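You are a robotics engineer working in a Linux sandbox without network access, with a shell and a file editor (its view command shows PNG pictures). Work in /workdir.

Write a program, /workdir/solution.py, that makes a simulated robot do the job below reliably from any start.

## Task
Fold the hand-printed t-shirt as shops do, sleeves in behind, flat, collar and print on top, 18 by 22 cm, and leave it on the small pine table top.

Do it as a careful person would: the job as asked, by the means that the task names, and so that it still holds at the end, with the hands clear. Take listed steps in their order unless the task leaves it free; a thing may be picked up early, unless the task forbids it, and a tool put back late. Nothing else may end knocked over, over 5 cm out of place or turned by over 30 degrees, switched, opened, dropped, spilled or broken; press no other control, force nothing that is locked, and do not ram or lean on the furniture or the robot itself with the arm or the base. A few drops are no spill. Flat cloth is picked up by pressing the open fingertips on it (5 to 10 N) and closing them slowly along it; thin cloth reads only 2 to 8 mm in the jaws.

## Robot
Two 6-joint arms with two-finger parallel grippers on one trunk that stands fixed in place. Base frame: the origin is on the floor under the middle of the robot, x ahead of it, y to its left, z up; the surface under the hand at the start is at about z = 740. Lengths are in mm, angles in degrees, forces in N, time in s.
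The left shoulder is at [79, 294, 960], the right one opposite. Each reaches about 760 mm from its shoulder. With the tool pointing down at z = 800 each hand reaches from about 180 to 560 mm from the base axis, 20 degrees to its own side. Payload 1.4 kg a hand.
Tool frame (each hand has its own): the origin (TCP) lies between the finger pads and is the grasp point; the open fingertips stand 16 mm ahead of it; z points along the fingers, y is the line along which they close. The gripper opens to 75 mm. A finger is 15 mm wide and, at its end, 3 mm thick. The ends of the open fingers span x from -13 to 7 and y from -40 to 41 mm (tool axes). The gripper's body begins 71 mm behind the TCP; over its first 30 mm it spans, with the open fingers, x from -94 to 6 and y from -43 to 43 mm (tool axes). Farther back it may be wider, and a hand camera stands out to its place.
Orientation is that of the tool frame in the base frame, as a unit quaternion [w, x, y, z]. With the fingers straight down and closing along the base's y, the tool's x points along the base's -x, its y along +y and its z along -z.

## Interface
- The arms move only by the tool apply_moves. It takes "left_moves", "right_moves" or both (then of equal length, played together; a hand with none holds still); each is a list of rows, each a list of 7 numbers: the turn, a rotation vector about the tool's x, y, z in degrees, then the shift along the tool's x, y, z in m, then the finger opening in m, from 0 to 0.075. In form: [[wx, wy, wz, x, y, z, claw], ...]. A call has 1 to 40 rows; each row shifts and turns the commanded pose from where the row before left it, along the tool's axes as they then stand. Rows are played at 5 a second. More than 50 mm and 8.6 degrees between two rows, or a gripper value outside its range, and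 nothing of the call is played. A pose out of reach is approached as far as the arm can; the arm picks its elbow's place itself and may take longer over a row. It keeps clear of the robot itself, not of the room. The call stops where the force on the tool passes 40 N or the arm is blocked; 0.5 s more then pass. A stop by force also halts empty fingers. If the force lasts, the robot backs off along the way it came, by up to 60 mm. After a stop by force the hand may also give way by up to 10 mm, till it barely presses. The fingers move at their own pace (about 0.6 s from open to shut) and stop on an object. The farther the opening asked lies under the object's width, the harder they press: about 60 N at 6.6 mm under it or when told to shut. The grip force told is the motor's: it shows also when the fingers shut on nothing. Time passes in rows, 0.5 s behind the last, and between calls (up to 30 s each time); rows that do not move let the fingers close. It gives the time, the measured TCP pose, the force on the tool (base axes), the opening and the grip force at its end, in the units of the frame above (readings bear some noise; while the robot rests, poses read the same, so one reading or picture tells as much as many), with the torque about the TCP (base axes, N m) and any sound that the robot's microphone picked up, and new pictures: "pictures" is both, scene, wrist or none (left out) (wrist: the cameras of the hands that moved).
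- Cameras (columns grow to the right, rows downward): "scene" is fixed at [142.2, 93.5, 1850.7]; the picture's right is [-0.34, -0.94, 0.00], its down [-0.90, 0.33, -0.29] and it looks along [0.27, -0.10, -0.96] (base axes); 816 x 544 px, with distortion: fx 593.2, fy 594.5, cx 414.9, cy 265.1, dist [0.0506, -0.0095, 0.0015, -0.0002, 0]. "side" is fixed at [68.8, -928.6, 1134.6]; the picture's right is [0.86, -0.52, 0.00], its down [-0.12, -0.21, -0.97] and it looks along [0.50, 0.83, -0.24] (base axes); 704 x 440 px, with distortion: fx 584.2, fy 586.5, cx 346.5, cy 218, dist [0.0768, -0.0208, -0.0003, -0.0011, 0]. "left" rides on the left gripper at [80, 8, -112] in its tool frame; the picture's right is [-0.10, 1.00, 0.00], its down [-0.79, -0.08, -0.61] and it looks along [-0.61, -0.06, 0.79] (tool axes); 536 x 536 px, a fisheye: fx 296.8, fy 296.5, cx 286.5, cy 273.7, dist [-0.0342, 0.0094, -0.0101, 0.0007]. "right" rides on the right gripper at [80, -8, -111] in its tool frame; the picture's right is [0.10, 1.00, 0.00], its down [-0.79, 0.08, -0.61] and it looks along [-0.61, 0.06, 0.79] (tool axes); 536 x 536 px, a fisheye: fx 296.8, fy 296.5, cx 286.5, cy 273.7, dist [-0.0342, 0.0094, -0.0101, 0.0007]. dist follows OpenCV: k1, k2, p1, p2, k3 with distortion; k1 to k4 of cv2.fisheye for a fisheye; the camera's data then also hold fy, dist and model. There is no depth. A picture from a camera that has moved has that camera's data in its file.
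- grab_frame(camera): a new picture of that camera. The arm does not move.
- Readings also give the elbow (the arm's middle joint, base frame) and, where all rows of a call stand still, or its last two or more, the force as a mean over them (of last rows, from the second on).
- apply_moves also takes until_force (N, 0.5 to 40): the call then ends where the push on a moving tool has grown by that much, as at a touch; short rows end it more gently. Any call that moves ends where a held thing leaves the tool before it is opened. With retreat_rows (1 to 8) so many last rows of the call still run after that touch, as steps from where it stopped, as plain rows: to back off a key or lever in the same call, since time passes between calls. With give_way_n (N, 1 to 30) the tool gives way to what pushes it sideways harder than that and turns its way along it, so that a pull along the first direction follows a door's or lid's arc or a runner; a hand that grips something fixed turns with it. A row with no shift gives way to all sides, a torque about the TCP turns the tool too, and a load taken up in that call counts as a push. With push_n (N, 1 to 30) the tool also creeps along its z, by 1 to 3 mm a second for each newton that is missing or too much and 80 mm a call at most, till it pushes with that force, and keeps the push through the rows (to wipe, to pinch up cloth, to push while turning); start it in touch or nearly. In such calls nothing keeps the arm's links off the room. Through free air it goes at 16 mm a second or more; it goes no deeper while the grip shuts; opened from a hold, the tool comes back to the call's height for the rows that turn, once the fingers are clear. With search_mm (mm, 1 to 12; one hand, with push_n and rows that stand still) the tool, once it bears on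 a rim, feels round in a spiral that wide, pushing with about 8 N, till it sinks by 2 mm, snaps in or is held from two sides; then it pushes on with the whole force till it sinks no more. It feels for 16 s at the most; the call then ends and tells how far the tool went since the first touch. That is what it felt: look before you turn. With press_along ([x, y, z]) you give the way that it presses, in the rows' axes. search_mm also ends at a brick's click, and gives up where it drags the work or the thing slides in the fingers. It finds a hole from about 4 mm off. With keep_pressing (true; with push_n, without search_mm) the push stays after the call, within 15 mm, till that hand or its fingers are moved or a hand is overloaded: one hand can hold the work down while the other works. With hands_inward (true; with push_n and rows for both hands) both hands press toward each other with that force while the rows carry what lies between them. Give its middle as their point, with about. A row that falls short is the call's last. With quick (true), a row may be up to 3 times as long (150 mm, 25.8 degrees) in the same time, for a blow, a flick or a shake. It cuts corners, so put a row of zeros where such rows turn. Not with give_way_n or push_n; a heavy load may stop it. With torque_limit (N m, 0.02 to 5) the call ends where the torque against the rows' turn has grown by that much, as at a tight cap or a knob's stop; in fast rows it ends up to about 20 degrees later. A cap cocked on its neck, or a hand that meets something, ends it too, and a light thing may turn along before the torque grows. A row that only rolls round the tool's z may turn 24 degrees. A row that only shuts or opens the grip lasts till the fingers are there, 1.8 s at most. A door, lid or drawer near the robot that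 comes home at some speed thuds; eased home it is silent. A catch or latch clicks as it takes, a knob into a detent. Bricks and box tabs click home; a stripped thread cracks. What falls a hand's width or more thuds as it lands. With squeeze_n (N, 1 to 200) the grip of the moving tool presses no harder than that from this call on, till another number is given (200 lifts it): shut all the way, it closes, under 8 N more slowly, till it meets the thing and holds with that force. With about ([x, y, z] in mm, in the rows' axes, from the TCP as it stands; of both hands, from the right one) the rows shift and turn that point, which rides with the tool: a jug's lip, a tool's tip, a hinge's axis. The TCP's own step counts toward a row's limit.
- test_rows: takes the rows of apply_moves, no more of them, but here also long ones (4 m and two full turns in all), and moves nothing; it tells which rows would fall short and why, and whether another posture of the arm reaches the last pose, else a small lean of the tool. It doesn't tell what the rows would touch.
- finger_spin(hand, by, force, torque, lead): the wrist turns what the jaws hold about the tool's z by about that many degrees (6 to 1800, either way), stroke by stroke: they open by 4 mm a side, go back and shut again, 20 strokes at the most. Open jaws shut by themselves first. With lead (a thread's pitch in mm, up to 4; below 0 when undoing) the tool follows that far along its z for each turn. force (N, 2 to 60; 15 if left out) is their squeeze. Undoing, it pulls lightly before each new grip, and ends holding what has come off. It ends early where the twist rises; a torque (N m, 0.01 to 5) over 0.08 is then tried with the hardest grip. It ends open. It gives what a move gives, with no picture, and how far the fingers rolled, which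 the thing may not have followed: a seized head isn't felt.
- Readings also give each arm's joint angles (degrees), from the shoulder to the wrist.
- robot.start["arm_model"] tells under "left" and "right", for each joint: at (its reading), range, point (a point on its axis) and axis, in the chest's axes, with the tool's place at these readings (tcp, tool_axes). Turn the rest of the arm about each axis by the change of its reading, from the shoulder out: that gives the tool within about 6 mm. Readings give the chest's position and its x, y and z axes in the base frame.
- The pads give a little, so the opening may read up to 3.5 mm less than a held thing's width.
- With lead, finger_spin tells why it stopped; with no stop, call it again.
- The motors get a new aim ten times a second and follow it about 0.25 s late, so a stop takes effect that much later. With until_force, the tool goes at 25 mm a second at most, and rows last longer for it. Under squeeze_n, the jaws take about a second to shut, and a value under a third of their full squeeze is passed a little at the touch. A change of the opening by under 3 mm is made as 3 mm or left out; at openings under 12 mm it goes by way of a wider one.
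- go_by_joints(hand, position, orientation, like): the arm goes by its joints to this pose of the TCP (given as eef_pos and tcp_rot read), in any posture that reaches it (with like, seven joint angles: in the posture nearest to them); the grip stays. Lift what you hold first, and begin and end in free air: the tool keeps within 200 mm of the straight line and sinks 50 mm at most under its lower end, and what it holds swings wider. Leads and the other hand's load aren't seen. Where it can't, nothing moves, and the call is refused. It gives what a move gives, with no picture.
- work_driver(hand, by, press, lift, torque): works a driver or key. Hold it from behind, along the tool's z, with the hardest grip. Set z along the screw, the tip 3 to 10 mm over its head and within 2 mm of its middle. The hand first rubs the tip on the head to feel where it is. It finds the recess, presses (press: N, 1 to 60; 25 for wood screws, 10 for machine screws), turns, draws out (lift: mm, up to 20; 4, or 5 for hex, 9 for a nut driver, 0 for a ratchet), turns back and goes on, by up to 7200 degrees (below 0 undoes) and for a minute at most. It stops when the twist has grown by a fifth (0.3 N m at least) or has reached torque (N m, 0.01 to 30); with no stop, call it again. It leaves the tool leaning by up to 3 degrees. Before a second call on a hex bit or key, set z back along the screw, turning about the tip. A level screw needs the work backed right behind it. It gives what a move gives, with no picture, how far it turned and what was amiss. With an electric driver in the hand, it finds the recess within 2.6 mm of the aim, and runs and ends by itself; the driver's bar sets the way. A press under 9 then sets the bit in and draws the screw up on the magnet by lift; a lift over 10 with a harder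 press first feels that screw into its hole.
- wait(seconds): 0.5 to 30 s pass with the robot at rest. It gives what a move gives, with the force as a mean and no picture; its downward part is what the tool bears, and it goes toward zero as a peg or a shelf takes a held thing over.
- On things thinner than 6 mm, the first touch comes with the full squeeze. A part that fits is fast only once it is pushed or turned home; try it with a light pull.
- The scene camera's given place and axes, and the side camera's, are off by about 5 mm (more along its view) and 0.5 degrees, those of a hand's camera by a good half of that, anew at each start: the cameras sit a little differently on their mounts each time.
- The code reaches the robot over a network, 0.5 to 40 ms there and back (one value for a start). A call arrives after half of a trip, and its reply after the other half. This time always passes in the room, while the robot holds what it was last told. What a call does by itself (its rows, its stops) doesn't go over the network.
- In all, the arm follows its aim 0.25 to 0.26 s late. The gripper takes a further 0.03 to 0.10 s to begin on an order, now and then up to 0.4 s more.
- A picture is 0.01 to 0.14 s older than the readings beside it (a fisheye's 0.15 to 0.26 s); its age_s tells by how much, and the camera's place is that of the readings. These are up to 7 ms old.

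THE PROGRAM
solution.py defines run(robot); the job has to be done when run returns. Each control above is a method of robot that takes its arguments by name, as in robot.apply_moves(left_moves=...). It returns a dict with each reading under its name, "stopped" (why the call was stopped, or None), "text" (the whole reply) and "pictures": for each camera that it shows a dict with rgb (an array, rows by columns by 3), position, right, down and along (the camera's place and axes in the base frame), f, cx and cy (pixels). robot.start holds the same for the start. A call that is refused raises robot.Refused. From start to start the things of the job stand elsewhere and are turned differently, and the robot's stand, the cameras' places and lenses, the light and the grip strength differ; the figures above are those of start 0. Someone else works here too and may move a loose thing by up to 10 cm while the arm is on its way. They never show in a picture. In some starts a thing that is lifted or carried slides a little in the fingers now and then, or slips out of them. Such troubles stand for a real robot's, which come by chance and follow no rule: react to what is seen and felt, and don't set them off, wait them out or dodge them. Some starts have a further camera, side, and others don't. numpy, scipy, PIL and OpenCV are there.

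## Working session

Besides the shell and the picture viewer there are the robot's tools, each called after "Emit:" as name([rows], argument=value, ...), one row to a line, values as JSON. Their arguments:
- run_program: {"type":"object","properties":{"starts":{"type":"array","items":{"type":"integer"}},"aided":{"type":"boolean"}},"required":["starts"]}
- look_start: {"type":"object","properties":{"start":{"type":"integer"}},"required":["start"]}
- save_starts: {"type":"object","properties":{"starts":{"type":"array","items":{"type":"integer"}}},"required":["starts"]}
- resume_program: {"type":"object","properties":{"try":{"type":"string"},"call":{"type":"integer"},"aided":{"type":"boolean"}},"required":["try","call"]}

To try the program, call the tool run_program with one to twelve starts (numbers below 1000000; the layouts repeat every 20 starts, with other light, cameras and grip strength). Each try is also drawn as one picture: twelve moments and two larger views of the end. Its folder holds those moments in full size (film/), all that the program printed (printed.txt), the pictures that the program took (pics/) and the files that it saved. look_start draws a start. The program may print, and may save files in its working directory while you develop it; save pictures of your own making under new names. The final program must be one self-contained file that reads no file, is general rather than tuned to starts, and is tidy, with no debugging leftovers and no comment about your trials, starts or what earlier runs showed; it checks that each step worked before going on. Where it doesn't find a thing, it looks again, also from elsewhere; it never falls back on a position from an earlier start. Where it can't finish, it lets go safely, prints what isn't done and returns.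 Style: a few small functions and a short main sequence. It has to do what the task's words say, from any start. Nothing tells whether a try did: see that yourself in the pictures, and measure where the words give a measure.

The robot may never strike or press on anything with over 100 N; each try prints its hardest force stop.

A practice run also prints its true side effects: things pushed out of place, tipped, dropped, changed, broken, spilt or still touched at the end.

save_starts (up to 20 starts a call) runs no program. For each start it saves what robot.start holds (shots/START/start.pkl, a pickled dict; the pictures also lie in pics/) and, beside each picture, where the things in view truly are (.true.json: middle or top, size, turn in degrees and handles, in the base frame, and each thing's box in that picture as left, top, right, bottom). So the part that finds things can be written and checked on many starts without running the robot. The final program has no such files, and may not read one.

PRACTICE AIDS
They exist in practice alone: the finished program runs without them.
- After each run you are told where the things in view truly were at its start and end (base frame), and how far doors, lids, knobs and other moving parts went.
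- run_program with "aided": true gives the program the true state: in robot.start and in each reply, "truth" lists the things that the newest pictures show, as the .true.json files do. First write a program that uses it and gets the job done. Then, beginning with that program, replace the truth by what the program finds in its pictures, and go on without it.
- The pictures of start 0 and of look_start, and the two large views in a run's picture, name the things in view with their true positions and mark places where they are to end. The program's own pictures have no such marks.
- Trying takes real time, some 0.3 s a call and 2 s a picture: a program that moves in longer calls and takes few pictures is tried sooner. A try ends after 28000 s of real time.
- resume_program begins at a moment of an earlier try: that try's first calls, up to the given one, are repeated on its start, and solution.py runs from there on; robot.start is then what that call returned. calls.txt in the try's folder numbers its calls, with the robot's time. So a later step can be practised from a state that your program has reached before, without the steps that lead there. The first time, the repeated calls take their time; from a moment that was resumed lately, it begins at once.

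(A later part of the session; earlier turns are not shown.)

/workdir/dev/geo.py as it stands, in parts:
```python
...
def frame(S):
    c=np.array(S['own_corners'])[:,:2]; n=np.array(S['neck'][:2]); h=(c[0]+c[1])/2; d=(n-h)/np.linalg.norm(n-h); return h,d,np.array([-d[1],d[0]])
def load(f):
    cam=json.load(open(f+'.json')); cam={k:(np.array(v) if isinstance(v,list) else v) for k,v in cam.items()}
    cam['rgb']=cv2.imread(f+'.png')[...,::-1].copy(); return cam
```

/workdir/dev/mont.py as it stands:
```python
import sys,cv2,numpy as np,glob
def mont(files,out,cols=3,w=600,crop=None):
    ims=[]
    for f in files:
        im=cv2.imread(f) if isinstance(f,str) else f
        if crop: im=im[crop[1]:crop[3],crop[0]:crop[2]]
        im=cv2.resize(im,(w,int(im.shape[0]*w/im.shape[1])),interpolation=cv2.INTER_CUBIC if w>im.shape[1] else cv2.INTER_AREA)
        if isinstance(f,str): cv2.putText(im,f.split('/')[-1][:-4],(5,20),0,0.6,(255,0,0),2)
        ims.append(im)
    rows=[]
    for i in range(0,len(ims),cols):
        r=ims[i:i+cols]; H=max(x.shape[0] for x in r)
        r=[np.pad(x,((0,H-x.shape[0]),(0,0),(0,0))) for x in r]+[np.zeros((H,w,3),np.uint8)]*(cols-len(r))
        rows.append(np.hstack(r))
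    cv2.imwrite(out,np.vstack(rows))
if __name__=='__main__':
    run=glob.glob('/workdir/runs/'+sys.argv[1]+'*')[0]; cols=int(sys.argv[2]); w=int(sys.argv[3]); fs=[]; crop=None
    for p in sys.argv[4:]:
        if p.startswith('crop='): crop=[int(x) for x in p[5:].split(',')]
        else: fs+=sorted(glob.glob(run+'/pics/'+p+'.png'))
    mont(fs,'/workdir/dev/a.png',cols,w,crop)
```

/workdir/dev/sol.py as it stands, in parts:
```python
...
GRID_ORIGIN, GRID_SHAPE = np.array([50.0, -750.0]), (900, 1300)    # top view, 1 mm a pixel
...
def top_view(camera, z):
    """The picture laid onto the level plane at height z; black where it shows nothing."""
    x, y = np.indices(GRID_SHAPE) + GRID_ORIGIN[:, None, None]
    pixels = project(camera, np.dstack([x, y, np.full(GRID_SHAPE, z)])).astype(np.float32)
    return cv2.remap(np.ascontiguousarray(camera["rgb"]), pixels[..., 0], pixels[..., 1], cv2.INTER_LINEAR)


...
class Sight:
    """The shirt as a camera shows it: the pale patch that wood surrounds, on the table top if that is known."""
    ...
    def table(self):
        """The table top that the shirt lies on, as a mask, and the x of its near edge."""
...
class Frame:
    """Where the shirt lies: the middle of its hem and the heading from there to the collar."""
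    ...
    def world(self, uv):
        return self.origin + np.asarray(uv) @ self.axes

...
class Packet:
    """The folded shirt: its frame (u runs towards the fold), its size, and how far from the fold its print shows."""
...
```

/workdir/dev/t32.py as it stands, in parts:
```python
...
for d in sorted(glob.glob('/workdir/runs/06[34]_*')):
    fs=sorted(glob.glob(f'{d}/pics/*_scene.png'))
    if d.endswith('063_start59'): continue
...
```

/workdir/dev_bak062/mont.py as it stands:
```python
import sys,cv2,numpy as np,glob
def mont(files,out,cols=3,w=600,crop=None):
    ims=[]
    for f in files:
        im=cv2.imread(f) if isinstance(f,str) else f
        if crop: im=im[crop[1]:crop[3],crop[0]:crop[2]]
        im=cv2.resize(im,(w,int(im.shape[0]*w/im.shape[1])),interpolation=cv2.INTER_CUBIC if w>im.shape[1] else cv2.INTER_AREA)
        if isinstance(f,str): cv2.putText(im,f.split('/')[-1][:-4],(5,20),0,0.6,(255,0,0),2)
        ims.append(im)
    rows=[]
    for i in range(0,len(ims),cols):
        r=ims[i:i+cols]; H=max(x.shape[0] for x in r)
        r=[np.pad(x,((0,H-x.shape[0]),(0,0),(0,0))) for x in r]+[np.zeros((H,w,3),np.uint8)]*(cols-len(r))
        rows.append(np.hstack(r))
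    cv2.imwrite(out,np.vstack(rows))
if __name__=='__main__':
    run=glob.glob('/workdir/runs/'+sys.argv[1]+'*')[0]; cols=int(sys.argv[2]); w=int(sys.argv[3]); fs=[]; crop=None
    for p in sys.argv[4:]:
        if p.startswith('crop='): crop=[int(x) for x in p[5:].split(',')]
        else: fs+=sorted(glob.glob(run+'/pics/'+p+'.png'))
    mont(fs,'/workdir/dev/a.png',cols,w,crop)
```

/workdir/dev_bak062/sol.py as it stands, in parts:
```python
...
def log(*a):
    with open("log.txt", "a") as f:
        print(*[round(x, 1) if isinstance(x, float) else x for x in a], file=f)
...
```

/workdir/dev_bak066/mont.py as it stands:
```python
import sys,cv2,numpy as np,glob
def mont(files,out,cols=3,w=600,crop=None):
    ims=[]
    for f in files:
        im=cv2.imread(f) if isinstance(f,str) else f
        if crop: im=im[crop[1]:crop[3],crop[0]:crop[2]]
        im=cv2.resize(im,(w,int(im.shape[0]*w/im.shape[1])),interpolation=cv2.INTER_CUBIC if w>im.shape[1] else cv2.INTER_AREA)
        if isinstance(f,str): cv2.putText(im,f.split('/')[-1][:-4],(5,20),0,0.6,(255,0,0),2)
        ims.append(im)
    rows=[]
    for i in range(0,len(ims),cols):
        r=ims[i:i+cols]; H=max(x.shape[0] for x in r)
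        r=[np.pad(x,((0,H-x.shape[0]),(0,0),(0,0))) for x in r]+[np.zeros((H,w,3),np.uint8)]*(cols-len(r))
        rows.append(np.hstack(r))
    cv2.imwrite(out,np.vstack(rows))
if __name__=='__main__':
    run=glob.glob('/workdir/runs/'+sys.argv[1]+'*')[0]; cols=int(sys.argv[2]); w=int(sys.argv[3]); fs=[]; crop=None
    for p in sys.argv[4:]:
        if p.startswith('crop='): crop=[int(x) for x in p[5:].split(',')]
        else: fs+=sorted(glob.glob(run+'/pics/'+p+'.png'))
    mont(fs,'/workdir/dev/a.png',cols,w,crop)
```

View /workdir/dev/a.png

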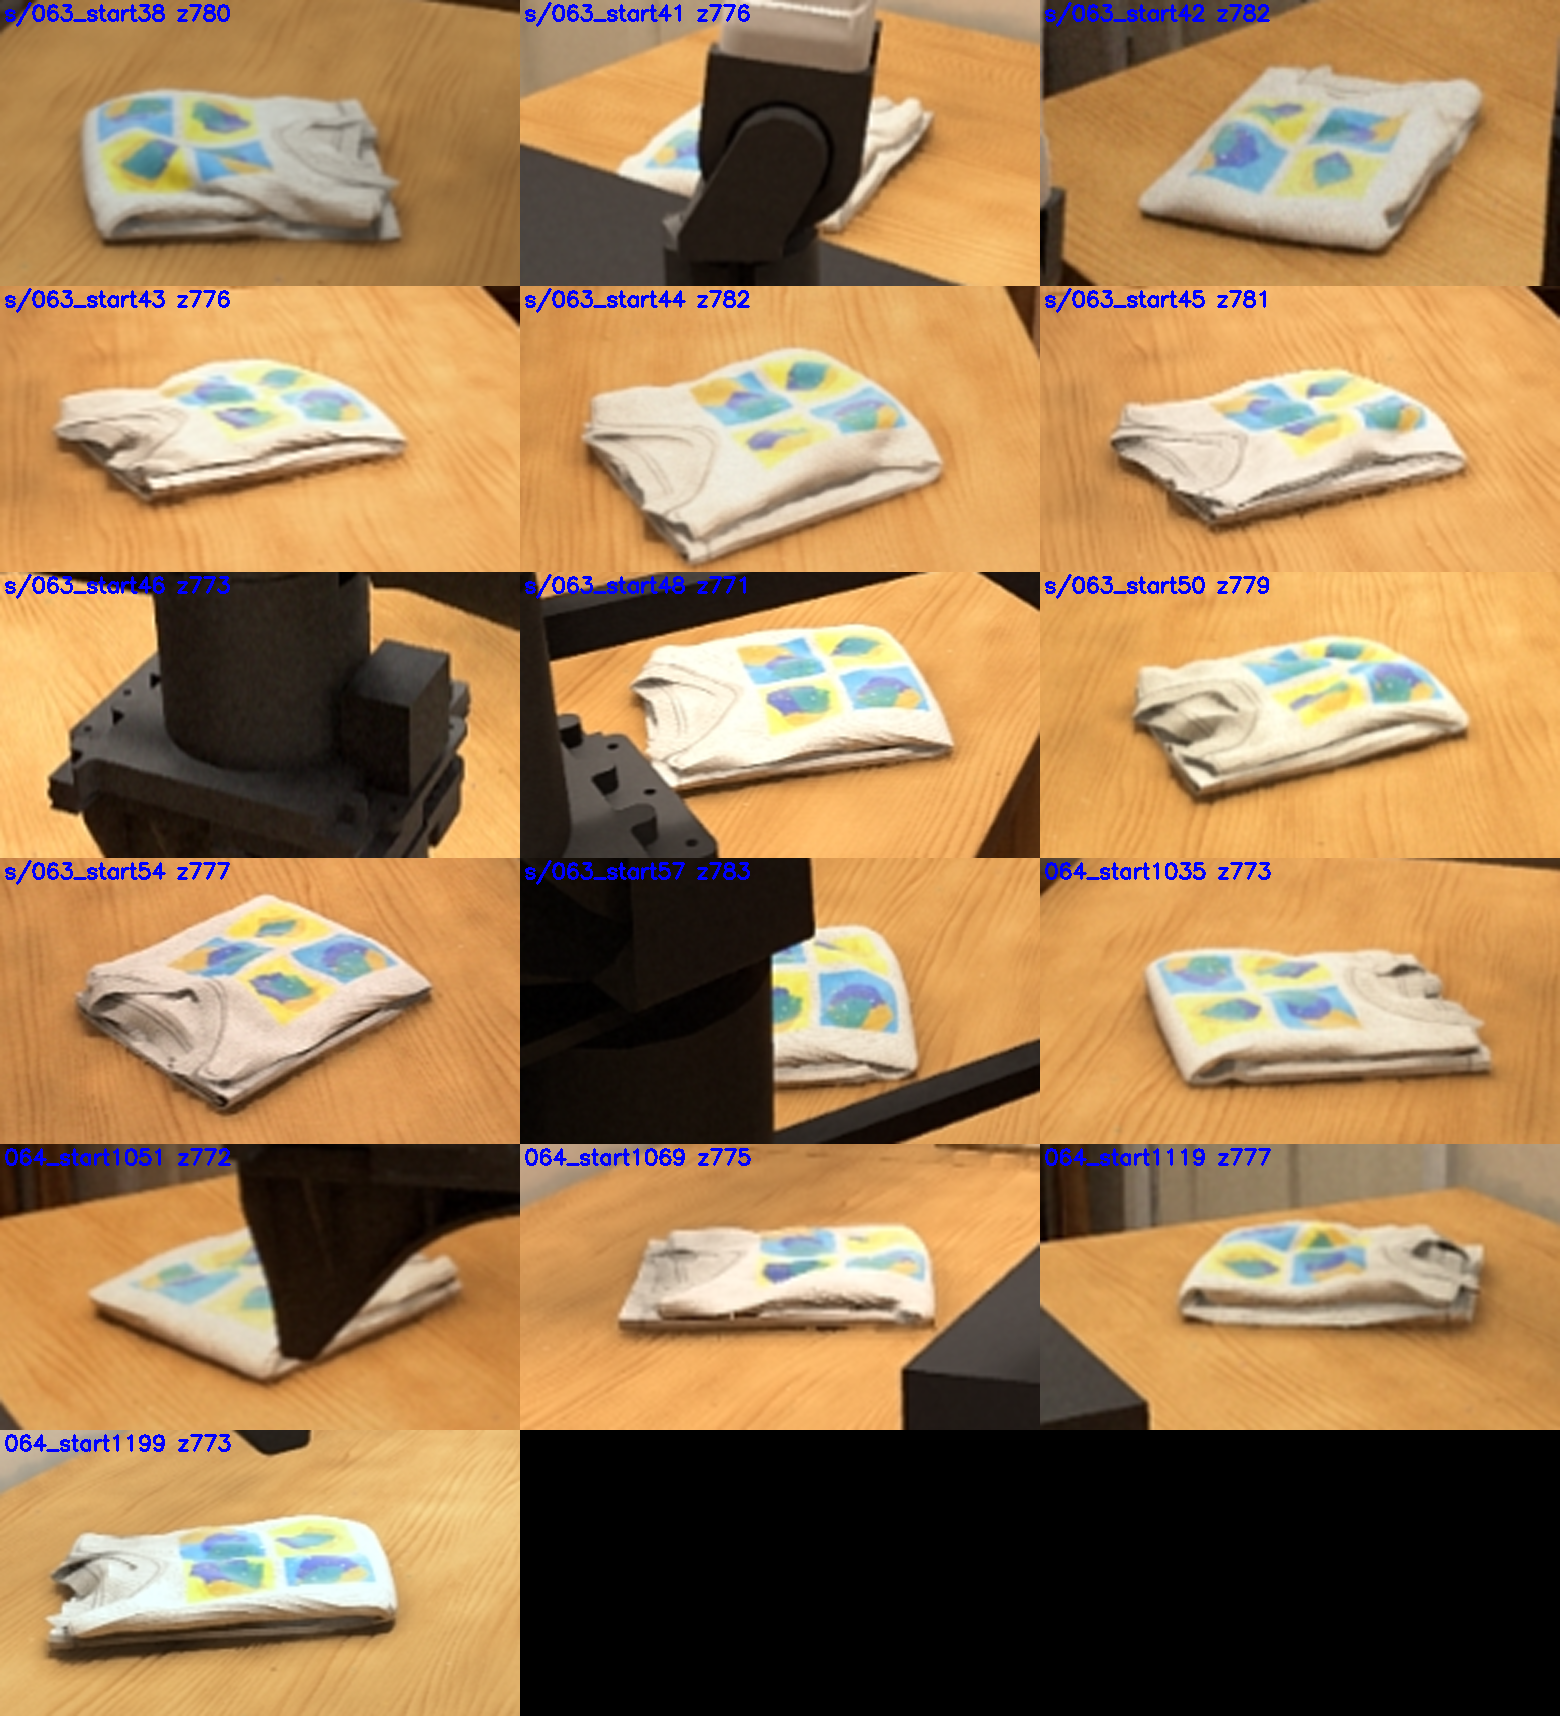

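```bash
cd /workdir && grep -n "PATS\|PAT_FORCE" dev_bak027/p_head.py dev_bak027/p_job.py; ls -d dev_bak*; for r in 024 025 026 027 050; do echo "== $r: $(grep -h '^PATS' runs/${r}_*/solution.py | sort | uniq | head -2)"; for d in runs/${r}_*; do echo -n "$(grep -o "top_z': [0-9]*" $d/log.txt | cut -c9- | sed 's/^7//' | tr '\n' '>' | sed 's/>$//') "; done; echo; done
```

```text
dev_bak027/p_head.py:46:SLIDE_FORCE, PINCH_FORCE, PAT_FORCE = 2, 7.5, 8
dev_bak027/p_head.py:70:PATS = ((90, 68), (-18, 68), (28, 55), (-25, 34), (100, 34))
dev_bak027/p_job.py:249:    for u, v in PATS:
dev_bak027/p_job.py:258:        arms.press({hand: [arms.aimed(hand)] * 8 for hand in HANDS}, PAT_FORCE)
dev_bak015
dev_bak016
dev_bak020
dev_bak025
dev_bak026
dev_bak027
dev_bak062
dev_bak066
== 024: 
822>78>76 87>84>83 87>86>84 808>85>82 814>83>80>80 94>79>76 81>79>77 90>82>77 91>82>79 88>78>76 84>84>82 806>80>78 
== 025: 
807>78>81 800>83>77 82>78>80 810>81>80 89>84>79 813>76>76 86>85>74 94>84>83 807>78>77 816>81>78 92>91>89 85>84>81 
== 026: 
817>86>88 88>88>85 80>79>75 93>85>82 814>77>76 822>83>81 806>74>73 91>86>86 97>83>81 808>82>80 76>76>73 80>79>74 
== 027: PATS = ((90, 68), (-18, 68), (28, 55), (-25, 34), (100, 34))
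87>83>82>82>77>77>77>77 91>90>87>87>87>87>85>85 81>80>78>77>77>77>76>76 814>81>75>75>74>75>73>73 821>84>84>84>84>83>83>83 815>78>78>77>76>76>77>77 810>79>78>78>74>74>72>72 82>81>79>77>77>77>76>76 85>83>82>81>81>80>80>80 90>81>79>79>75>76>76 79>79>75>75>74>73 808>92>91>91>78>78>78>78 
== 050: PATS = ((90, 68), (-18, 68), (28, 55))    # (u, v) on either side, with u below 0 counted from the fold
807>81>80>80>78>78 93>93>93>92>92>92>92 86>80>80>80>75>75 806>94>86>85>81>81 811>81>78>78>74>74 94>91>89>89>87>87 91>84>81>81>77>77 802>93>92>93>84>84 815>80>78>78>76>76 92>83>80>80>76>76 811>86>85>86>82>82 50 
```

Emit:
run_program(starts=[72,73,74,75,76,77,78,79,80,81,82,83], aided=false)

```text
start 72: the program ran to its end; ended at 269 s after 193 calls; force stops 0; side effects: none; picture: runs/068_start72/film.png
truly, at the start (base frame, mm): small pine table top top [520.0, -89.0, 740.0], turned -90.0 degrees; hand-printed t-shirt middle [514.0, -75.0, 742.0], its own corners (two of the hem, then the upper outer ends) [[259.0, -203.0, 742.0], [311.0, 126.0, 742.0], [667.0, 156.0, 743.0], [588.0, -342.0, 743.0]], the middle of its top edge [714.0, -107.0, 742.0], 100% lying open
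truly, at the end (base frame, mm): small pine table top top [520.0, -89.0, 740.0], turned -90.0 degrees; hand-printed t-shirt middle [428.0, -25.0, 753.0], its own corners (two of the hem, then the upper outer ends) [[504.0, 68.0, 759.0], [521.0, 9.0, 751.0], [458.0, -25.0, 747.0], [463.0, -65.0, 756.0]], the middle of its top edge [513.0, 24.0, 747.0], 26% lying open; red boat layer middle [345.0, -600.0, 791.0], turned -90.0 degrees; green dune layer middle [388.0, -599.0, 791.0], turned -90.0 degrees; yellow sky layer middle [429.0, -600.0, 791.0], turned -90.0 degrees; blue wave layer middle [471.0, -600.0, 791.0], turned -90.0 degrees; layer stand middle [450.0, -600.0, 751.0], turned -90.0 degrees; white window layer middle [511.0, -599.0, 791.0], turned -90.0 degrees; purple cliff layer middle [555.0, -599.0, 791.0], turned -90.0 degrees; tunnel card plinth middle [425.0, -789.0, 750.0], turned -90.0 degrees
The folded shirt measures 185 by 214 mm.

start 73: the program ran to its end; ended at 266 s after 188 calls; force stops 0; side effects: none; picture: runs/068_start73/film.png
truly, at the start (base frame, mm): small pine table top top [470.0, -89.0, 740.0], turned -90.0 degrees; hand-printed t-shirt middle [496.0, -114.0, 742.0], its own corners (two of the hem, then the upper outer ends) [[301.0, -322.0, 742.0], [237.0, 5.0, 742.0], [560.0, 156.0, 743.0], [657.0, -339.0, 743.0]], the middle of its top edge [695.0, -74.0, 742.0], 100% lying open
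truly, at the end (base frame, mm): small pine table top top [470.0, -89.0, 740.0], turned -90.0 degrees; hand-printed t-shirt middle [448.0, 3.0, 753.0], its own corners (two of the hem, then the upper outer ends) [[537.0, 67.0, 752.0], [546.0, 26.0, 755.0], [461.0, 67.0, 752.0], [474.0, -41.0, 755.0]], the middle of its top edge [542.0, 39.0, 750.0], 26% lying open; red boat layer middle [295.0, -600.0, 791.0], turned -90.0 degrees; green dune layer middle [338.0, -599.0, 791.0], turned -90.0 degrees; yellow sky layer middle [379.0, -600.0, 791.0], turned -90.0 degrees; blue wave layer middle [421.0, -600.0, 791.0], turned -90.0 degrees; layer stand middle [400.0, -600.0, 751.0], turned -90.0 degrees; white window layer middle [461.0, -599.0, 791.0], turned -90.0 degrees; purple cliff layer middle [505.0, -599.0, 791.0], turned -90.0 degrees; tunnel card plinth middle [375.0, -789.0, 750.0], turned -90.0 degrees
The folded shirt measures 186 by 221 mm.

start 74: the program ran to its end; ended at 262 s after 187 calls; force stops 0; side effects: none; picture: runs/068_start74/film.png
truly, at the start (base frame, mm): small pine table top top [470.0, -39.0, 740.0], turned -90.0 degrees; hand-printed t-shirt middle [475.0, -9.0, 742.0], its own corners (two of the hem, then the upper outer ends) [[295.0, -231.0, 742.0], [208.0, 91.0, 742.0], [519.0, 264.0, 743.0], [652.0, -223.0, 743.0]], the middle of its top edge [671.0, 44.0, 742.0], 100% lying open
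truly, at the end (base frame, mm): small pine table top top [470.0, -39.0, 740.0], turned -90.0 degrees; hand-printed t-shirt middle [437.0, -12.0, 753.0], its own corners (two of the hem, then the upper outer ends) [[519.0, 63.0, 750.0], [529.0, 21.0, 749.0], [480.0, -7.0, 753.0], [466.0, -63.0, 757.0]], the middle of its top edge [518.0, 35.0, 747.0], 26% lying open; red boat layer middle [295.0, -549.0, 791.0], turned -90.0 degrees; green dune layer middle [339.0, -549.0, 791.0], turned -90.0 degrees; yellow sky layer middle [379.0, -549.0, 791.0], turned -90.0 degrees; blue wave layer middle [421.0, -549.0, 791.0], turned -90.0 degrees; layer stand middle [400.0, -549.0, 751.0], turned -90.0 degrees; white window layer middle [461.0, -549.0, 791.0], turned -90.0 degrees; purple cliff layer middle [505.0, -549.0, 791.0], turned -90.0 degrees; tunnel card plinth middle [375.0, -739.0, 750.0], turned -90.0 degrees
The folded shirt measures 179 by 216 mm.

start 75: the program ran to its end; ended at 264 s after 185 calls; force stops 0; side effects: none; picture: runs/068_start75/film.png
truly, at the start (base frame, mm): small pine table top top [470.0, 11.0, 740.0], turned -90.0 degrees; hand-printed t-shirt middle [478.0, 11.0, 742.0], its own corners (two of the hem, then the upper outer ends) [[304.0, -215.0, 742.0], [208.0, 104.0, 742.0], [516.0, 286.0, 743.0], [660.0, -198.0, 743.0]], the middle of its top edge [672.0, 69.0, 742.0], 100% lying open
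truly, at the end (base frame, mm): small pine table top top [470.0, 11.0, 740.0], turned -90.0 degrees; hand-printed t-shirt middle [453.0, -26.0, 753.0], its own corners (two of the hem, then the upper outer ends) [[544.0, 36.0, 751.0], [546.0, -5.0, 756.0], [480.0, 40.0, 752.0], [480.0, -90.0, 756.0]], the middle of its top edge [550.0, 8.0, 756.0], 25% lying open; red boat layer middle [295.0, -499.0, 791.0], turned -90.0 degrees; green dune layer middle [339.0, -499.0, 791.0], turned -90.0 degrees; yellow sky layer middle [379.0, -499.0, 791.0], turned -90.0 degrees; blue wave layer middle [421.0, -499.0, 791.0], turned -90.0 degrees; layer stand middle [400.0, -499.0, 751.0], turned -90.0 degrees; white window layer middle [461.0, -499.0, 791.0], turned -90.0 degrees; tunnel card plinth middle [375.0, -689.0, 750.0], turned -90.0 degrees; purple cliff layer middle [505.0, -499.0, 791.0], turned -90.0 degrees
The folded shirt measures 183 by 219 mm.

start 76: the program ran to its end; ended at 263 s after 188 calls; force stops 0; side effects: none; picture: runs/068_start76/film.png
truly, at the start (base frame, mm): small pine table top top [520.0, -39.0, 740.0], turned -90.0 degrees; hand-printed t-shirt middle [499.0, -90.0, 742.0], its own corners (two of the hem, then the upper outer ends) [[291.0, -285.0, 742.0], [248.0, 45.0, 742.0], [581.0, 175.0, 743.0], [645.0, -326.0, 743.0]], the middle of its top edge [700.0, -64.0, 742.0], 100% lying open
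truly, at the end (base frame, mm): small pine table top top [520.0, -39.0, 740.0], turned -90.0 degrees; hand-printed t-shirt middle [422.0, 6.0, 752.0], its own corners (two of the hem, then the upper outer ends) [[509.0, 62.0, 754.0], [533.0, -11.0, 750.0], [465.0, 17.0, 745.0], [454.0, -46.0, 758.0]], the middle of its top edge [526.0, 27.0, 748.0], 27% lying open; red boat layer middle [345.0, -550.0, 791.0], turned -90.0 degrees; green dune layer middle [388.0, -549.0, 791.0], turned -90.0 degrees; yellow sky layer middle [429.0, -550.0, 791.0], turned -90.0 degrees; blue wave layer middle [471.0, -550.0, 791.0], turned -90.0 degrees; layer stand middle [450.0, -550.0, 751.0], turned -90.0 degrees; white window layer middle [511.0, -549.0, 791.0], turned -90.0 degrees; tunnel card plinth middle [425.0, -739.0, 750.0], turned -90.0 degrees; purple cliff layer middle [555.0, -549.0, 791.0], turned -90.0 degrees
The folded shirt measures 190 by 223 mm.

start 77: the program ran to its end; ended at 261 s after 188 calls; force stops 0; side effects: none; picture: runs/068_start77/film.png
truly, at the start (base frame, mm): small pine table top top [520.0, -89.0, 740.0], turned -90.0 degrees; hand-printed t-shirt middle [515.0, -79.0, 742.0], its own corners (two of the hem, then the upper outer ends) [[336.0, -301.0, 742.0], [247.0, 20.0, 742.0], [559.0, 194.0, 743.0], [693.0, -292.0, 743.0]], the middle of its top edge [710.0, -25.0, 742.0], 100% lying open
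truly, at the end (base frame, mm): small pine table top top [520.0, -89.0, 740.0], turned -90.0 degrees; hand-printed t-shirt middle [425.0, -6.0, 756.0], its own corners (two of the hem, then the upper outer ends) [[516.0, 73.0, 756.0], [535.0, 36.0, 766.0], [408.0, 7.0, 745.0], [429.0, -44.0, 762.0]], the middle of its top edge [516.0, 29.0, 764.0], 25% lying open; red boat layer middle [345.0, -600.0, 791.0], turned -90.0 degrees; green dune layer middle [388.0, -599.0, 791.0], turned -90.0 degrees; yellow sky layer middle [429.0, -600.0, 791.0], turned -90.0 degrees; blue wave layer middle [471.0, -600.0, 791.0], turned -90.0 degrees; layer stand middle [450.0, -600.0, 751.0], turned -90.0 degrees; white window layer middle [511.0, -599.0, 791.0], turned -90.0 degrees; purple cliff layer middle [555.0, -599.0, 791.0], turned -90.0 degrees; tunnel card plinth middle [425.0, -789.0, 750.0], turned -90.0 degrees
The folded shirt measures 177 by 216 mm.

start 78: the program ran to its end; ended at 263 s after 190 calls; force stops 0; side effects: none; picture: runs/068_start78/film.png
truly, at the start (base frame, mm): small pine table top top [470.0, -39.0, 740.0], turned -90.0 degrees; hand-printed t-shirt middle [475.0, -94.0, 742.0], its own corners (two of the hem, then the upper outer ends) [[251.0, -269.0, 742.0], [237.0, 63.0, 742.0], [580.0, 163.0, 743.0], [600.0, -341.0, 743.0]], the middle of its top edge [678.0, -85.0, 742.0], 100% lying open
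truly, at the end (base frame, mm): small pine table top top [470.0, -39.0, 740.0], turned -90.0 degrees; hand-printed t-shirt middle [440.0, 9.0, 753.0], its own corners (two of the hem, then the upper outer ends) [[523.0, 79.0, 752.0], [537.0, 30.0, 752.0], [447.0, 74.0, 752.0], [480.0, -31.0, 754.0]], the middle of its top edge [542.0, 44.0, 750.0], 26% lying open; red boat layer middle [295.0, -549.0, 791.0], turned -90.0 degrees; green dune layer middle [339.0, -549.0, 791.0], turned -90.0 degrees; yellow sky layer middle [379.0, -549.0, 791.0], turned -90.0 degrees; blue wave layer middle [421.0, -549.0, 791.0], turned -90.0 degrees; layer stand middle [400.0, -549.0, 751.0], turned -90.0 degrees; white window layer middle [461.0, -549.0, 791.0], turned -90.0 degrees; purple cliff layer middle [505.0, -549.0, 791.0], turned -90.0 degrees; tunnel card plinth middle [375.0, -739.0, 750.0], turned -90.0 degrees
The folded shirt measures 182 by 218 mm.

start 79: the program ran to its end; ended at 261 s after 187 calls; force stops 0; side effects: none; picture: runs/068_start79/film.png
truly, at the start (base frame, mm): small pine table top top [420.0, -139.0, 740.0], turned -90.0 degrees; hand-printed t-shirt middle [440.0, -186.0, 742.0], its own corners (two of the hem, then the upper outer ends) [[172.0, -282.0, 742.0], [263.0, 38.0, 742.0], [620.0, 26.0, 743.0], [481.0, -460.0, 743.0]], the middle of its top edge [635.0, -241.0, 742.0], 100% lying open
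truly, at the end (base frame, mm): small pine table top top [420.0, -139.0, 740.0], turned -90.0 degrees; hand-printed t-shirt middle [425.0, -12.0, 754.0], its own corners (two of the hem, then the upper outer ends) [[508.0, 46.0, 754.0], [513.0, 4.0, 757.0], [464.0, -32.0, 756.0], [459.0, -62.0, 757.0]], the middle of its top edge [524.0, 20.0, 742.0], 25% lying open; red boat layer middle [245.0, -649.0, 791.0], turned -90.0 degrees; green dune layer middle [289.0, -649.0, 791.0], turned -90.0 degrees; yellow sky layer middle [329.0, -649.0, 791.0], turned -90.0 degrees; blue wave layer middle [371.0, -649.0, 791.0], turned -90.0 degrees; layer stand middle [350.0, -649.0, 751.0], turned -90.0 degrees; white window layer middle [411.0, -649.0, 791.0], turned -90.0 degrees; purple cliff layer middle [455.0, -649.0, 791.0], turned -90.0 degrees; tunnel card plinth middle [325.0, -839.0, 750.0], turned -90.0 degrees
The folded shirt measures 180 by 224 mm.

start 80: the program ran to its end; ended at 264 s after 189 calls; force stops 0; side effects: none; picture: runs/068_start80/film.png
truly, at the start (base frame, mm): small pine table top top [520.0, -39.0, 740.0], turned -90.0 degrees; hand-printed t-shirt middle [479.0, -14.0, 742.0], its own corners (two of the hem, then the upper outer ends) [[226.0, -145.0, 742.0], [274.0, 184.0, 742.0], [629.0, 219.0, 743.0], [556.0, -280.0, 743.0]], the middle of its top edge [680.0, -43.0, 742.0], 100% lying open
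truly, at the end (base frame, mm): small pine table top top [520.0, -39.0, 740.0], turned -90.0 degrees; hand-printed t-shirt middle [428.0, -36.0, 753.0], its own corners (two of the hem, then the upper outer ends) [[500.0, 40.0, 766.0], [523.0, -6.0, 753.0], [433.0, 22.0, 753.0], [459.0, -79.0, 753.0]], the middle of its top edge [510.0, 5.0, 754.0], 26% lying open; red boat layer middle [345.0, -550.0, 791.0], turned -90.0 degrees; green dune layer middle [388.0, -549.0, 791.0], turned -90.0 degrees; yellow sky layer middle [429.0, -550.0, 791.0], turned -90.0 degrees; blue wave layer middle [471.0, -550.0, 791.0], turned -90.0 degrees; layer stand middle [450.0, -550.0, 751.0], turned -90.0 degrees; white window layer middle [511.0, -549.0, 791.0], turned -90.0 degrees; tunnel card plinth middle [425.0, -739.0, 750.0], turned -90.0 degrees; purple cliff layer middle [555.0, -549.0, 791.0], turned -90.0 degrees
The folded shirt measures 182 by 222 mm.

start 81: the program ran to its end; ended at 236 s after 168 calls; force stops 0; side effects: none; picture: runs/068_start81/film.png
truly, at the start (base frame, mm): small pine table top top [470.0, -139.0, 740.0], turned -90.0 degrees; hand-printed t-shirt middle [438.0, -157.0, 742.0], its own corners (two of the hem, then the upper outer ends) [[210.0, -327.0, 742.0], [204.0, 6.0, 742.0], [549.0, 97.0, 742.0], [557.0, -407.0, 742.0]], the middle of its top edge [641.0, -153.0, 742.0], 100% lying open
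truly, at the end (base frame, mm): small pine table top top [470.0, -139.0, 740.0], turned -90.0 degrees; hand-printed t-shirt middle [486.0, 29.0, 755.0], its own corners (two of the hem, then the upper outer ends) [[594.0, 7.0, 752.0], [560.0, -25.0, 752.0], [511.0, -21.0, 749.0], [457.0, -8.0, 753.0]], the middle of its top edge [566.0, -4.0, 746.0], 25% lying open; red boat layer middle [295.0, -650.0, 791.0], turned -90.0 degrees; green dune layer middle [338.0, -649.0, 791.0], turned -90.0 degrees; yellow sky layer middle [379.0, -650.0, 791.0], turned -90.0 degrees; blue wave layer middle [421.0, -650.0, 791.0], turned -90.0 degrees; layer stand middle [400.0, -650.0, 751.0], turned -90.0 degrees; white window layer middle [461.0, -649.0, 791.0], turned -90.0 degrees; purple cliff layer middle [505.0, -649.0, 791.0], turned -90.0 degrees; tunnel card plinth middle [375.0, -839.0, 750.0], turned -90.0 degrees
The folded shirt measures 186 by 206 mm.

start 82: the program ran to its end; ended at 270 s after 194 calls; force stops 0; side effects: none; picture: runs/068_start82/film.png
truly, at the start (base frame, mm): small pine table top top [570.0, -189.0, 740.0], turned -90.0 degrees; hand-printed t-shirt middle [563.0, -212.0, 742.0], its own corners (two of the hem, then the upper outer ends) [[349.0, -401.0, 742.0], [316.0, -69.0, 742.0], [653.0, 50.0, 743.0], [702.0, -452.0, 743.0]], the middle of its top edge [765.0, -193.0, 742.0], 100% lying open
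truly, at the end (base frame, mm): small pine table top top [570.0, -189.0, 740.0], turned -90.0 degrees; hand-printed t-shirt middle [434.0, -63.0, 753.0], its own corners (two of the hem, then the upper outer ends) [[490.0, 34.0, 751.0], [517.0, -29.0, 750.0], [445.0, -9.0, 760.0], [483.0, -104.0, 759.0]], the middle of its top edge [520.0, 0.0, 745.0], 28% lying open; red boat layer middle [395.0, -700.0, 791.0], turned -90.0 degrees; green dune layer middle [438.0, -699.0, 791.0], turned -90.0 degrees; yellow sky layer middle [479.0, -700.0, 791.0], turned -90.0 degrees; blue wave layer middle [521.0, -700.0, 791.0], turned -90.0 degrees; layer stand middle [500.0, -700.0, 751.0], turned -90.0 degrees; white window layer middle [561.0, -699.0, 791.0], turned -90.0 degrees
The folded shirt measures 202 by 224 mm.
Not done: the shirt is not folded neatly (it is not of the size asked for).

start 83: the program ran to its end; ended at 262 s after 189 calls; force stops 0; side effects: none; picture: runs/068_start83/film.png
truly, at the start (base frame, mm): small pine table top top [470.0, -39.0, 740.0], turned -90.0 degrees; hand-printed t-shirt middle [440.0, -80.0, 742.0], its own corners (two of the hem, then the upper outer ends) [[228.0, -271.0, 742.0], [192.0, 60.0, 742.0], [526.0, 183.0, 743.0], [582.0, -318.0, 743.0]], the middle of its top edge [642.0, -58.0, 742.0], 100% lying open
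truly, at the end (base frame, mm): small pine table top top [470.0, -39.0, 740.0], turned -90.0 degrees; hand-printed t-shirt middle [427.0, -18.0, 753.0], its own corners (two of the hem, then the upper outer ends) [[516.0, 57.0, 758.0], [524.0, 3.0, 751.0], [463.0, 24.0, 745.0], [450.0, -76.0, 754.0]], the middle of its top edge [517.0, 27.0, 747.0], 26% lying open; red boat layer middle [295.0, -549.0, 791.0], turned -90.0 degrees; green dune layer middle [339.0, -549.0, 791.0], turned -90.0 degrees; yellow sky layer middle [379.0, -549.0, 791.0], turned -90.0 degrees; blue wave layer middle [421.0, -549.0, 791.0], turned -90.0 degrees; layer stand middle [400.0, -549.0, 751.0], turned -90.0 degrees; white window layer middle [461.0, -549.0, 791.0], turned -90.0 degrees; purple cliff layer middle [505.0, -549.0, 791.0], turned -90.0 degrees; tunnel card plinth middle [375.0, -739.0, 750.0], turned -90.0 degrees
The folded shirt measures 184 by 217 mm.
```

```bash
cd /workdir && python3 dev/t8.py 068; ls runs/068_start81/pics | tr '\n' ' '; tail -22 runs/068_start81/calls.txt | tr '\n' ';'
```

```text
068_start72 185 x 214 p125; 068_start73 186 x 221 p135; 068_start74 179 x 216 p123; 068_start75 183 x 219 p133; 068_start76 190 x 223 p139; 068_start77 177 x 216 p124; 068_start78 182 x 218 p138; 068_start79 180 x 224 p150; 068_start80 182 x 222 p134; 068_start81 186 x 206 p131; 068_start82 202 x 224 p138; 068_start83 184 x 217 p128; 000_left.json 000_left.png 000_right.json 000_right.png 000_scene.json 000_scene.png 000_side.json 000_side.png 004_scene.json 004_scene.png 006_left.json 006_left.png 006_right.json 006_right.png 008_scene.json 008_scene.png 024_scene.json 024_scene.png 026_left.json 026_left.png 026_right.json 026_right.png 028_scene.json 028_scene.png 032_left.json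 032_left.png 032_right.json 032_right.png 063_scene.json 063_scene.png 065_left.json 065_left.png 065_right.json 065_right.png 067_scene.json 067_scene.png 083_scene.json 083_scene.png 085_left.json 085_left.png 085_right.json 085_right.png 087_scene.json 087_scene.png 091_left.json 091_left.png 091_right.json 091_right.png 121_scene.json 121_scene.png 123_left.json 123_left.png 123_right.json 123_right.png 124_scene.json 124_scene.png 141_scene.json 141_scene.png 164_scene.json 164_scene.png 166_left.json 166_left.png 166_right.json 166_right.png 167_scene.json 167_scene.png 171_left.json 171_left.png 171_right.json 171_right.png 175_scene.json 175_scene.png 184_scene.json 184_scene.png 197_scene.json 197_scene.png 147 206.5 s apply_moves;148 206.5 s grab_frame;149 210.8 s apply_moves;150 211.7 s apply_moves;151 213.1 s apply_moves;152 214.4 s apply_moves;153 215.5 s apply_moves;154 217.2 s go_by_joints;155 218.8 s go_by_joints;156 218.8 s grab_frame;157 220.1 s apply_moves;158 224.1 s apply_moves;159 225.0 s apply_moves;160 225.9 s apply_moves;161 227.3 s apply_moves;162 228.6 s apply_moves;163 230.1 s apply_moves;164 231.3 s apply_moves;165 232.4 s apply_moves;166 234.0 s go_by_joints;167 235.7 s go_by_joints;168 235.7 s grab_frame;
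```

View /workdir/dev/a.png

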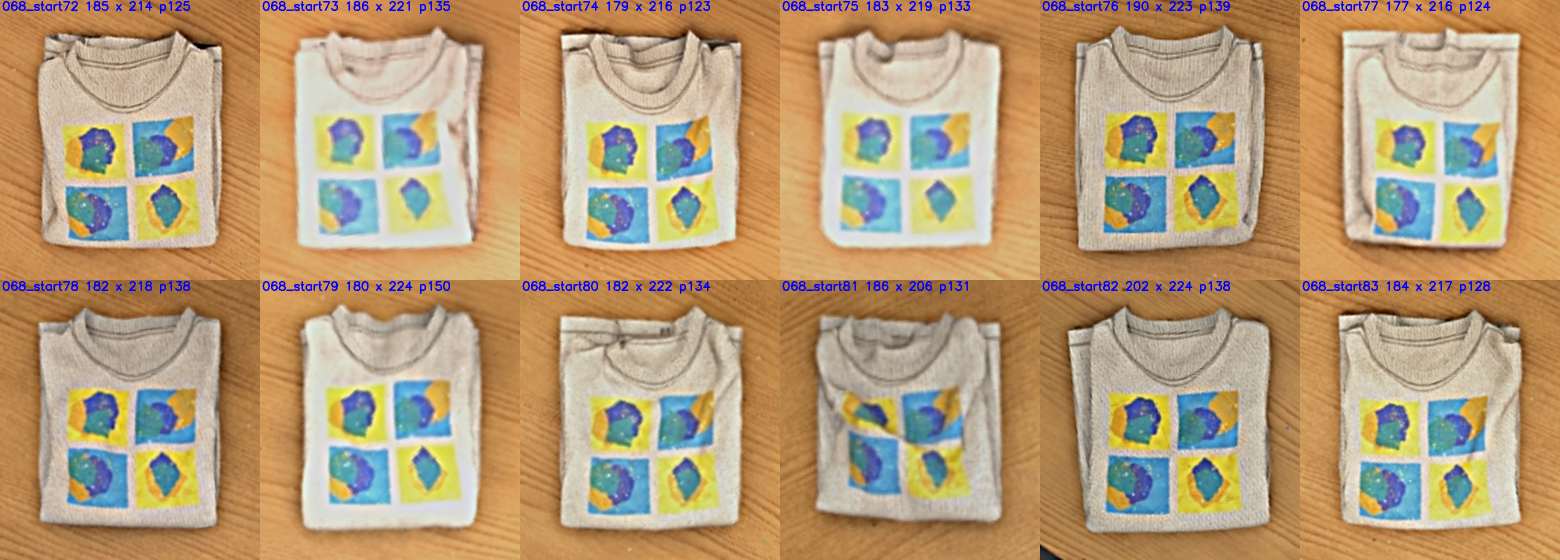

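```bash
cd /workdir && cat > dev/t34.py <<'E'
# top views of the last scene pictures of some runs, same crop in the base frame (x up, y left)
import sys; sys.path.insert(0,'/workdir/dev')
import glob, json, cv2, numpy as np
from mont import mont
from sol import *
def cam(f):
    c=json.load(open(f[:-4]+'.json')); c={k:(np.array(v) if isinstance(v,list) else v) for k,v in c.items()}; c['rgb']=cv2.imread(f)[...,::-1].copy(); return c
def stages(d):
    """strip after pressing, lifted, packets"""
    fs=sorted(glob.glob(f'{d}/pics/*_scene.png')); w=sorted(glob.glob(f'{d}/pics/*_left.png'))
    n=lambda f:int(f.split('/')[-1][:3]); last=[n(f) for f in w]
    hover=[k for k in last if any(n(f) in (k+1,k+2) for f in fs)][-1]
    strip=[f for f in fs if n(f)<hover][-1]; after=[f for f in fs if n(f)>last[-1]]
    if glob.glob(d+'/log.txt'): after=[after[0]]+after[1::2]
    return [strip]+after
if __name__=='__main__':
  ims=[]
  for a in sys.argv[1:]:
    d='/workdir/runs/'+a.replace('_','_start')
    for f in (stages(d)+[None]*5)[:4]:
        t=top_view(cam(f),743)[170:700,560:960][::-1,::-1,::-1].copy()
        g=cv2.GaussianBlur(t,(0,0),10); t=cv2.addWeighted(t,1.9,g,-1.0,0)
        cv2.putText(t,a+' '+f[-13:-10],(4,20),0,0.7,(255,0,0),2); ims.append(t)
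  mont(ims,'/workdir/dev/a.png',4,400)
E
python3 dev/t34.py 068_82 067_71 068_81 064_1119
```

```text
(no output)
```

View /workdir/dev/a.png

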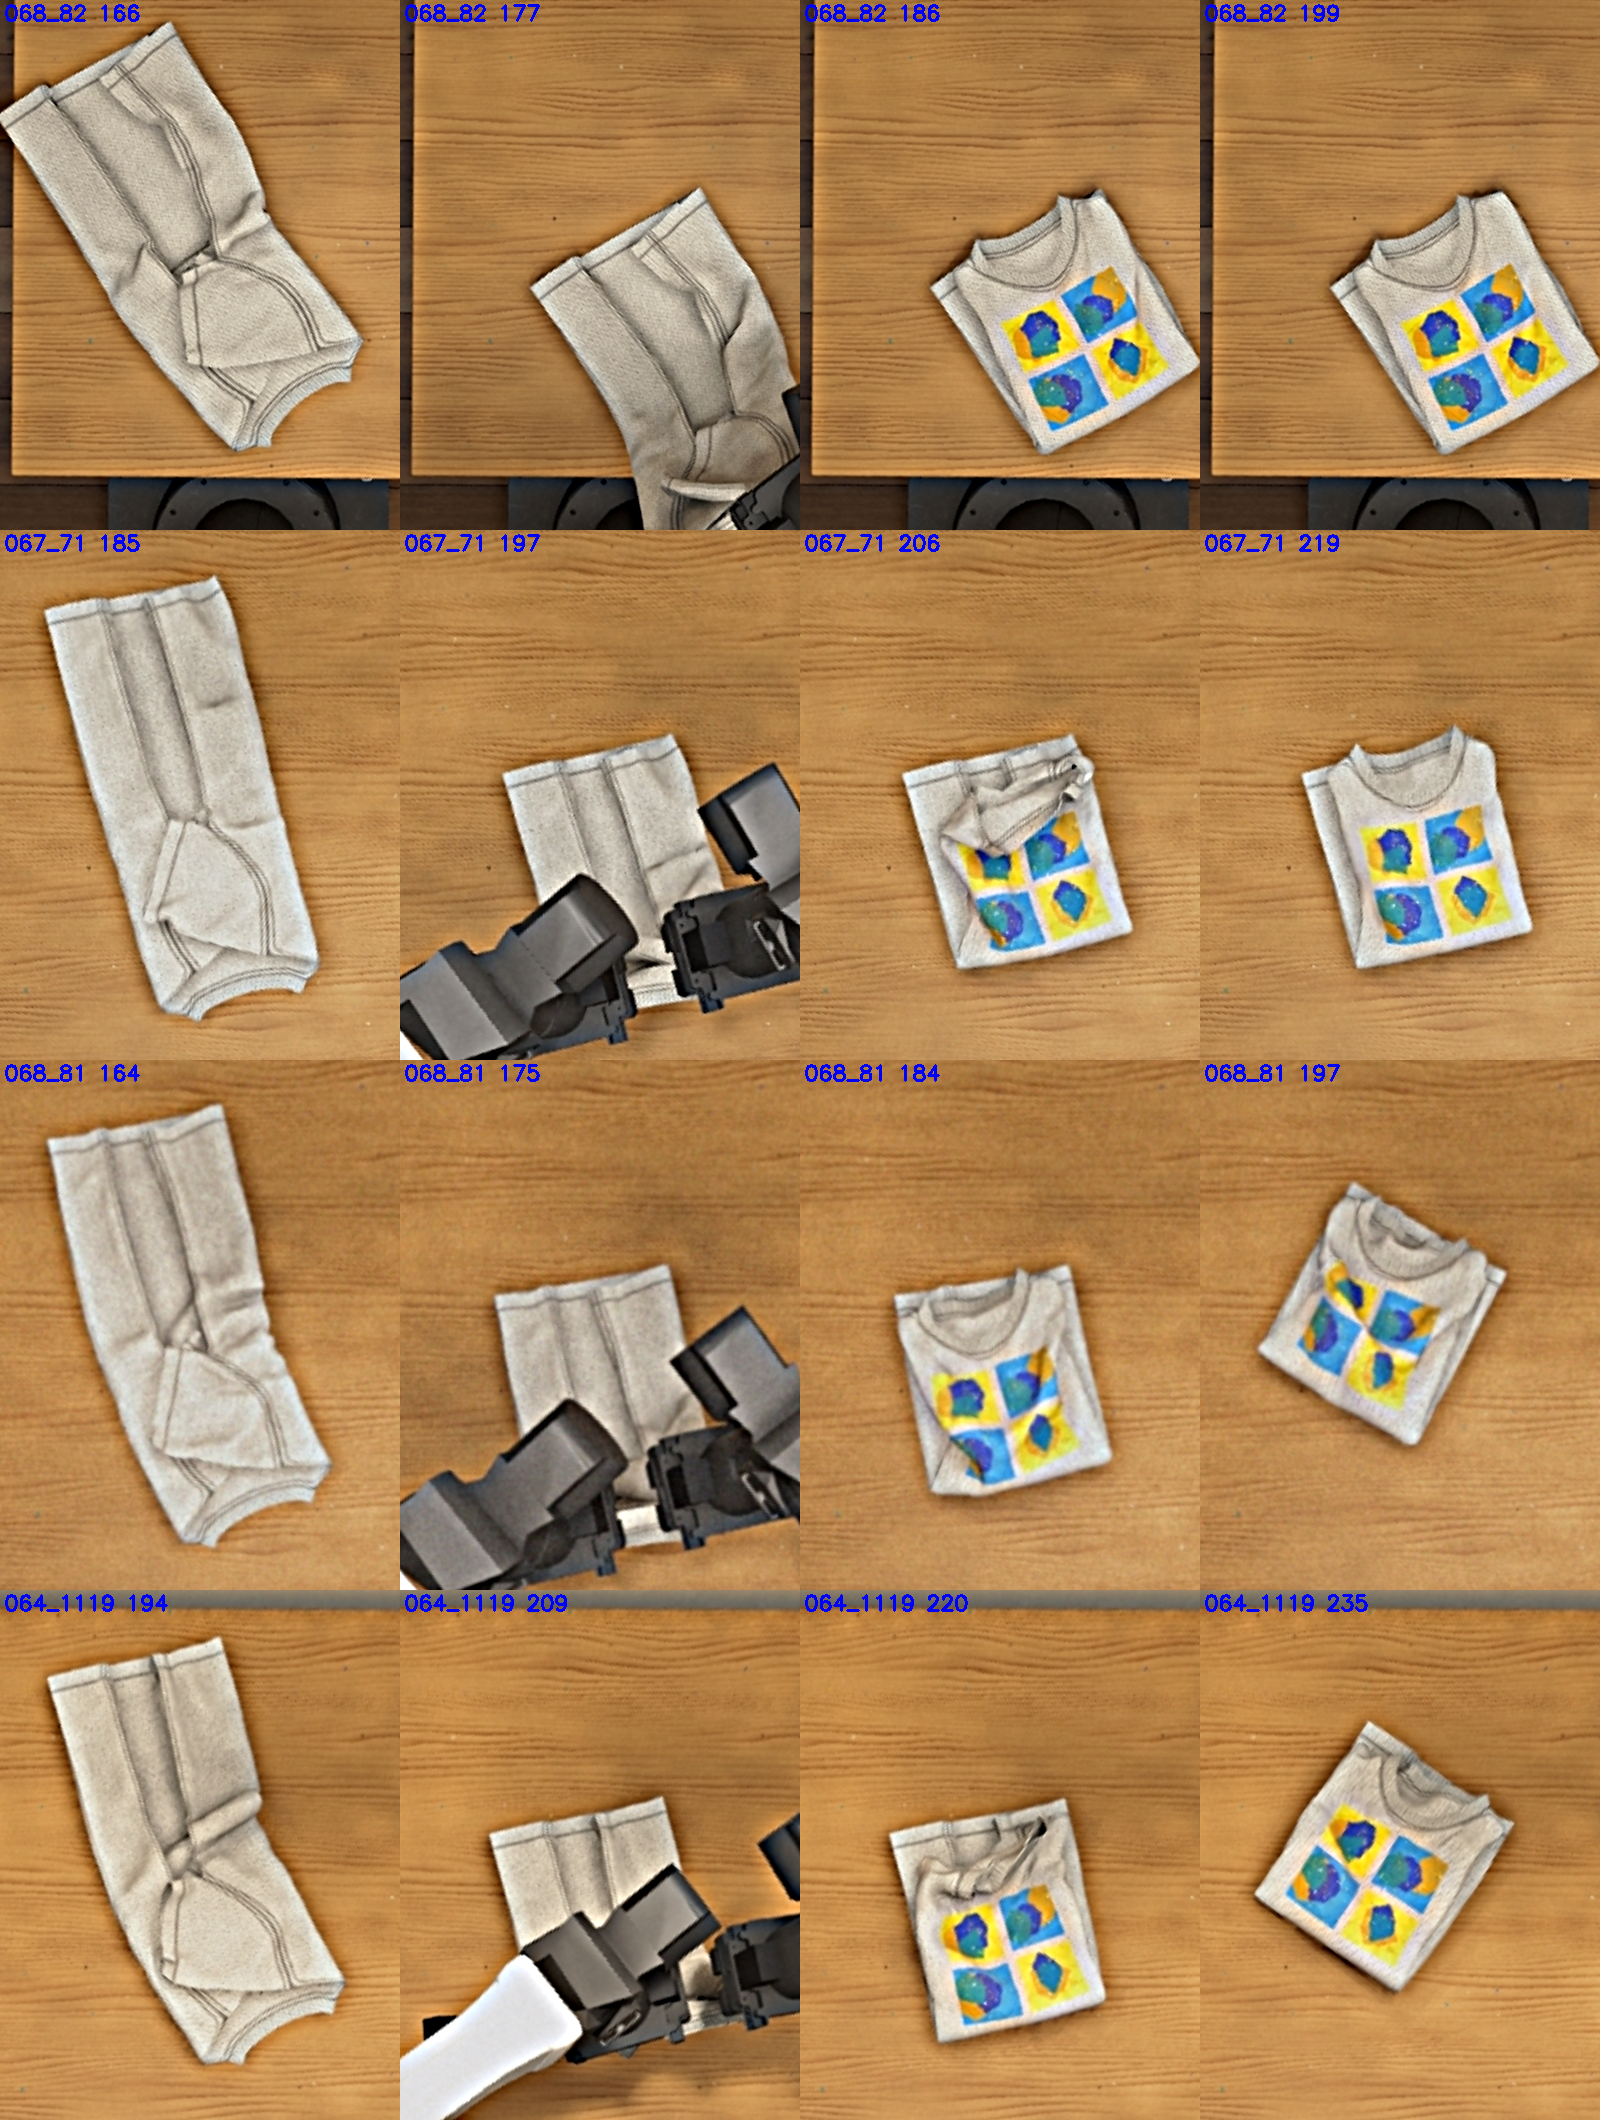

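```bash
cd /workdir && cat > dev/t35.py <<'E'
# packet after the fold, the strokes and the pats
import sys; sys.path.insert(0,'/workdir/dev')
from t34 import *
ims=[]
for a in sys.argv[1:]:
    d='/workdir/runs/'+a.replace('_','_start'); st=stages(d)[2:]
    fs=sorted(glob.glob(f'{d}/pics/*_scene.png')); table=Sight(cam(fs[1]),743).table()[0]
    for f in (st[0],st[-2] if len(st)>2 else st[-1],st[-1]):
        s=Sight(cam(f),743,table); P=Packet(s)
        F=Frame(P.frame.world([P.length/2,0]),P.frame.heading+180)
        uv=np.moveaxis(np.mgrid[130:-130:-0.5,115:-115:-0.5],0,-1); p=(F.world(uv)-GRID_ORIGIN).astype(np.float32)
        im=cv2.remap(s.rgb[...,::-1].copy(),p[...,1],p[...,0],cv2.INTER_CUBIC)
        g=cv2.GaussianBlur(im,(0,0),10); im=cv2.addWeighted(im,1.8,g,-0.95,0)
        cv2.putText(im,'%s %.0fx%.0f p%.0f'%(a,P.width,P.length,P.print_reach),(4,24),0,0.9,(255,0,0),2); ims.append(im)
mont(ims,'/workdir/dev/a.png',9,215)
E
python3 dev/t35.py 067_60 067_62 067_64 067_66 067_67 067_69 067_70 067_68 068_73 068_77 068_80 068_83 063_38 063_41 063_57 064_1199 068_74 068_72
```

```text
(no output)
```

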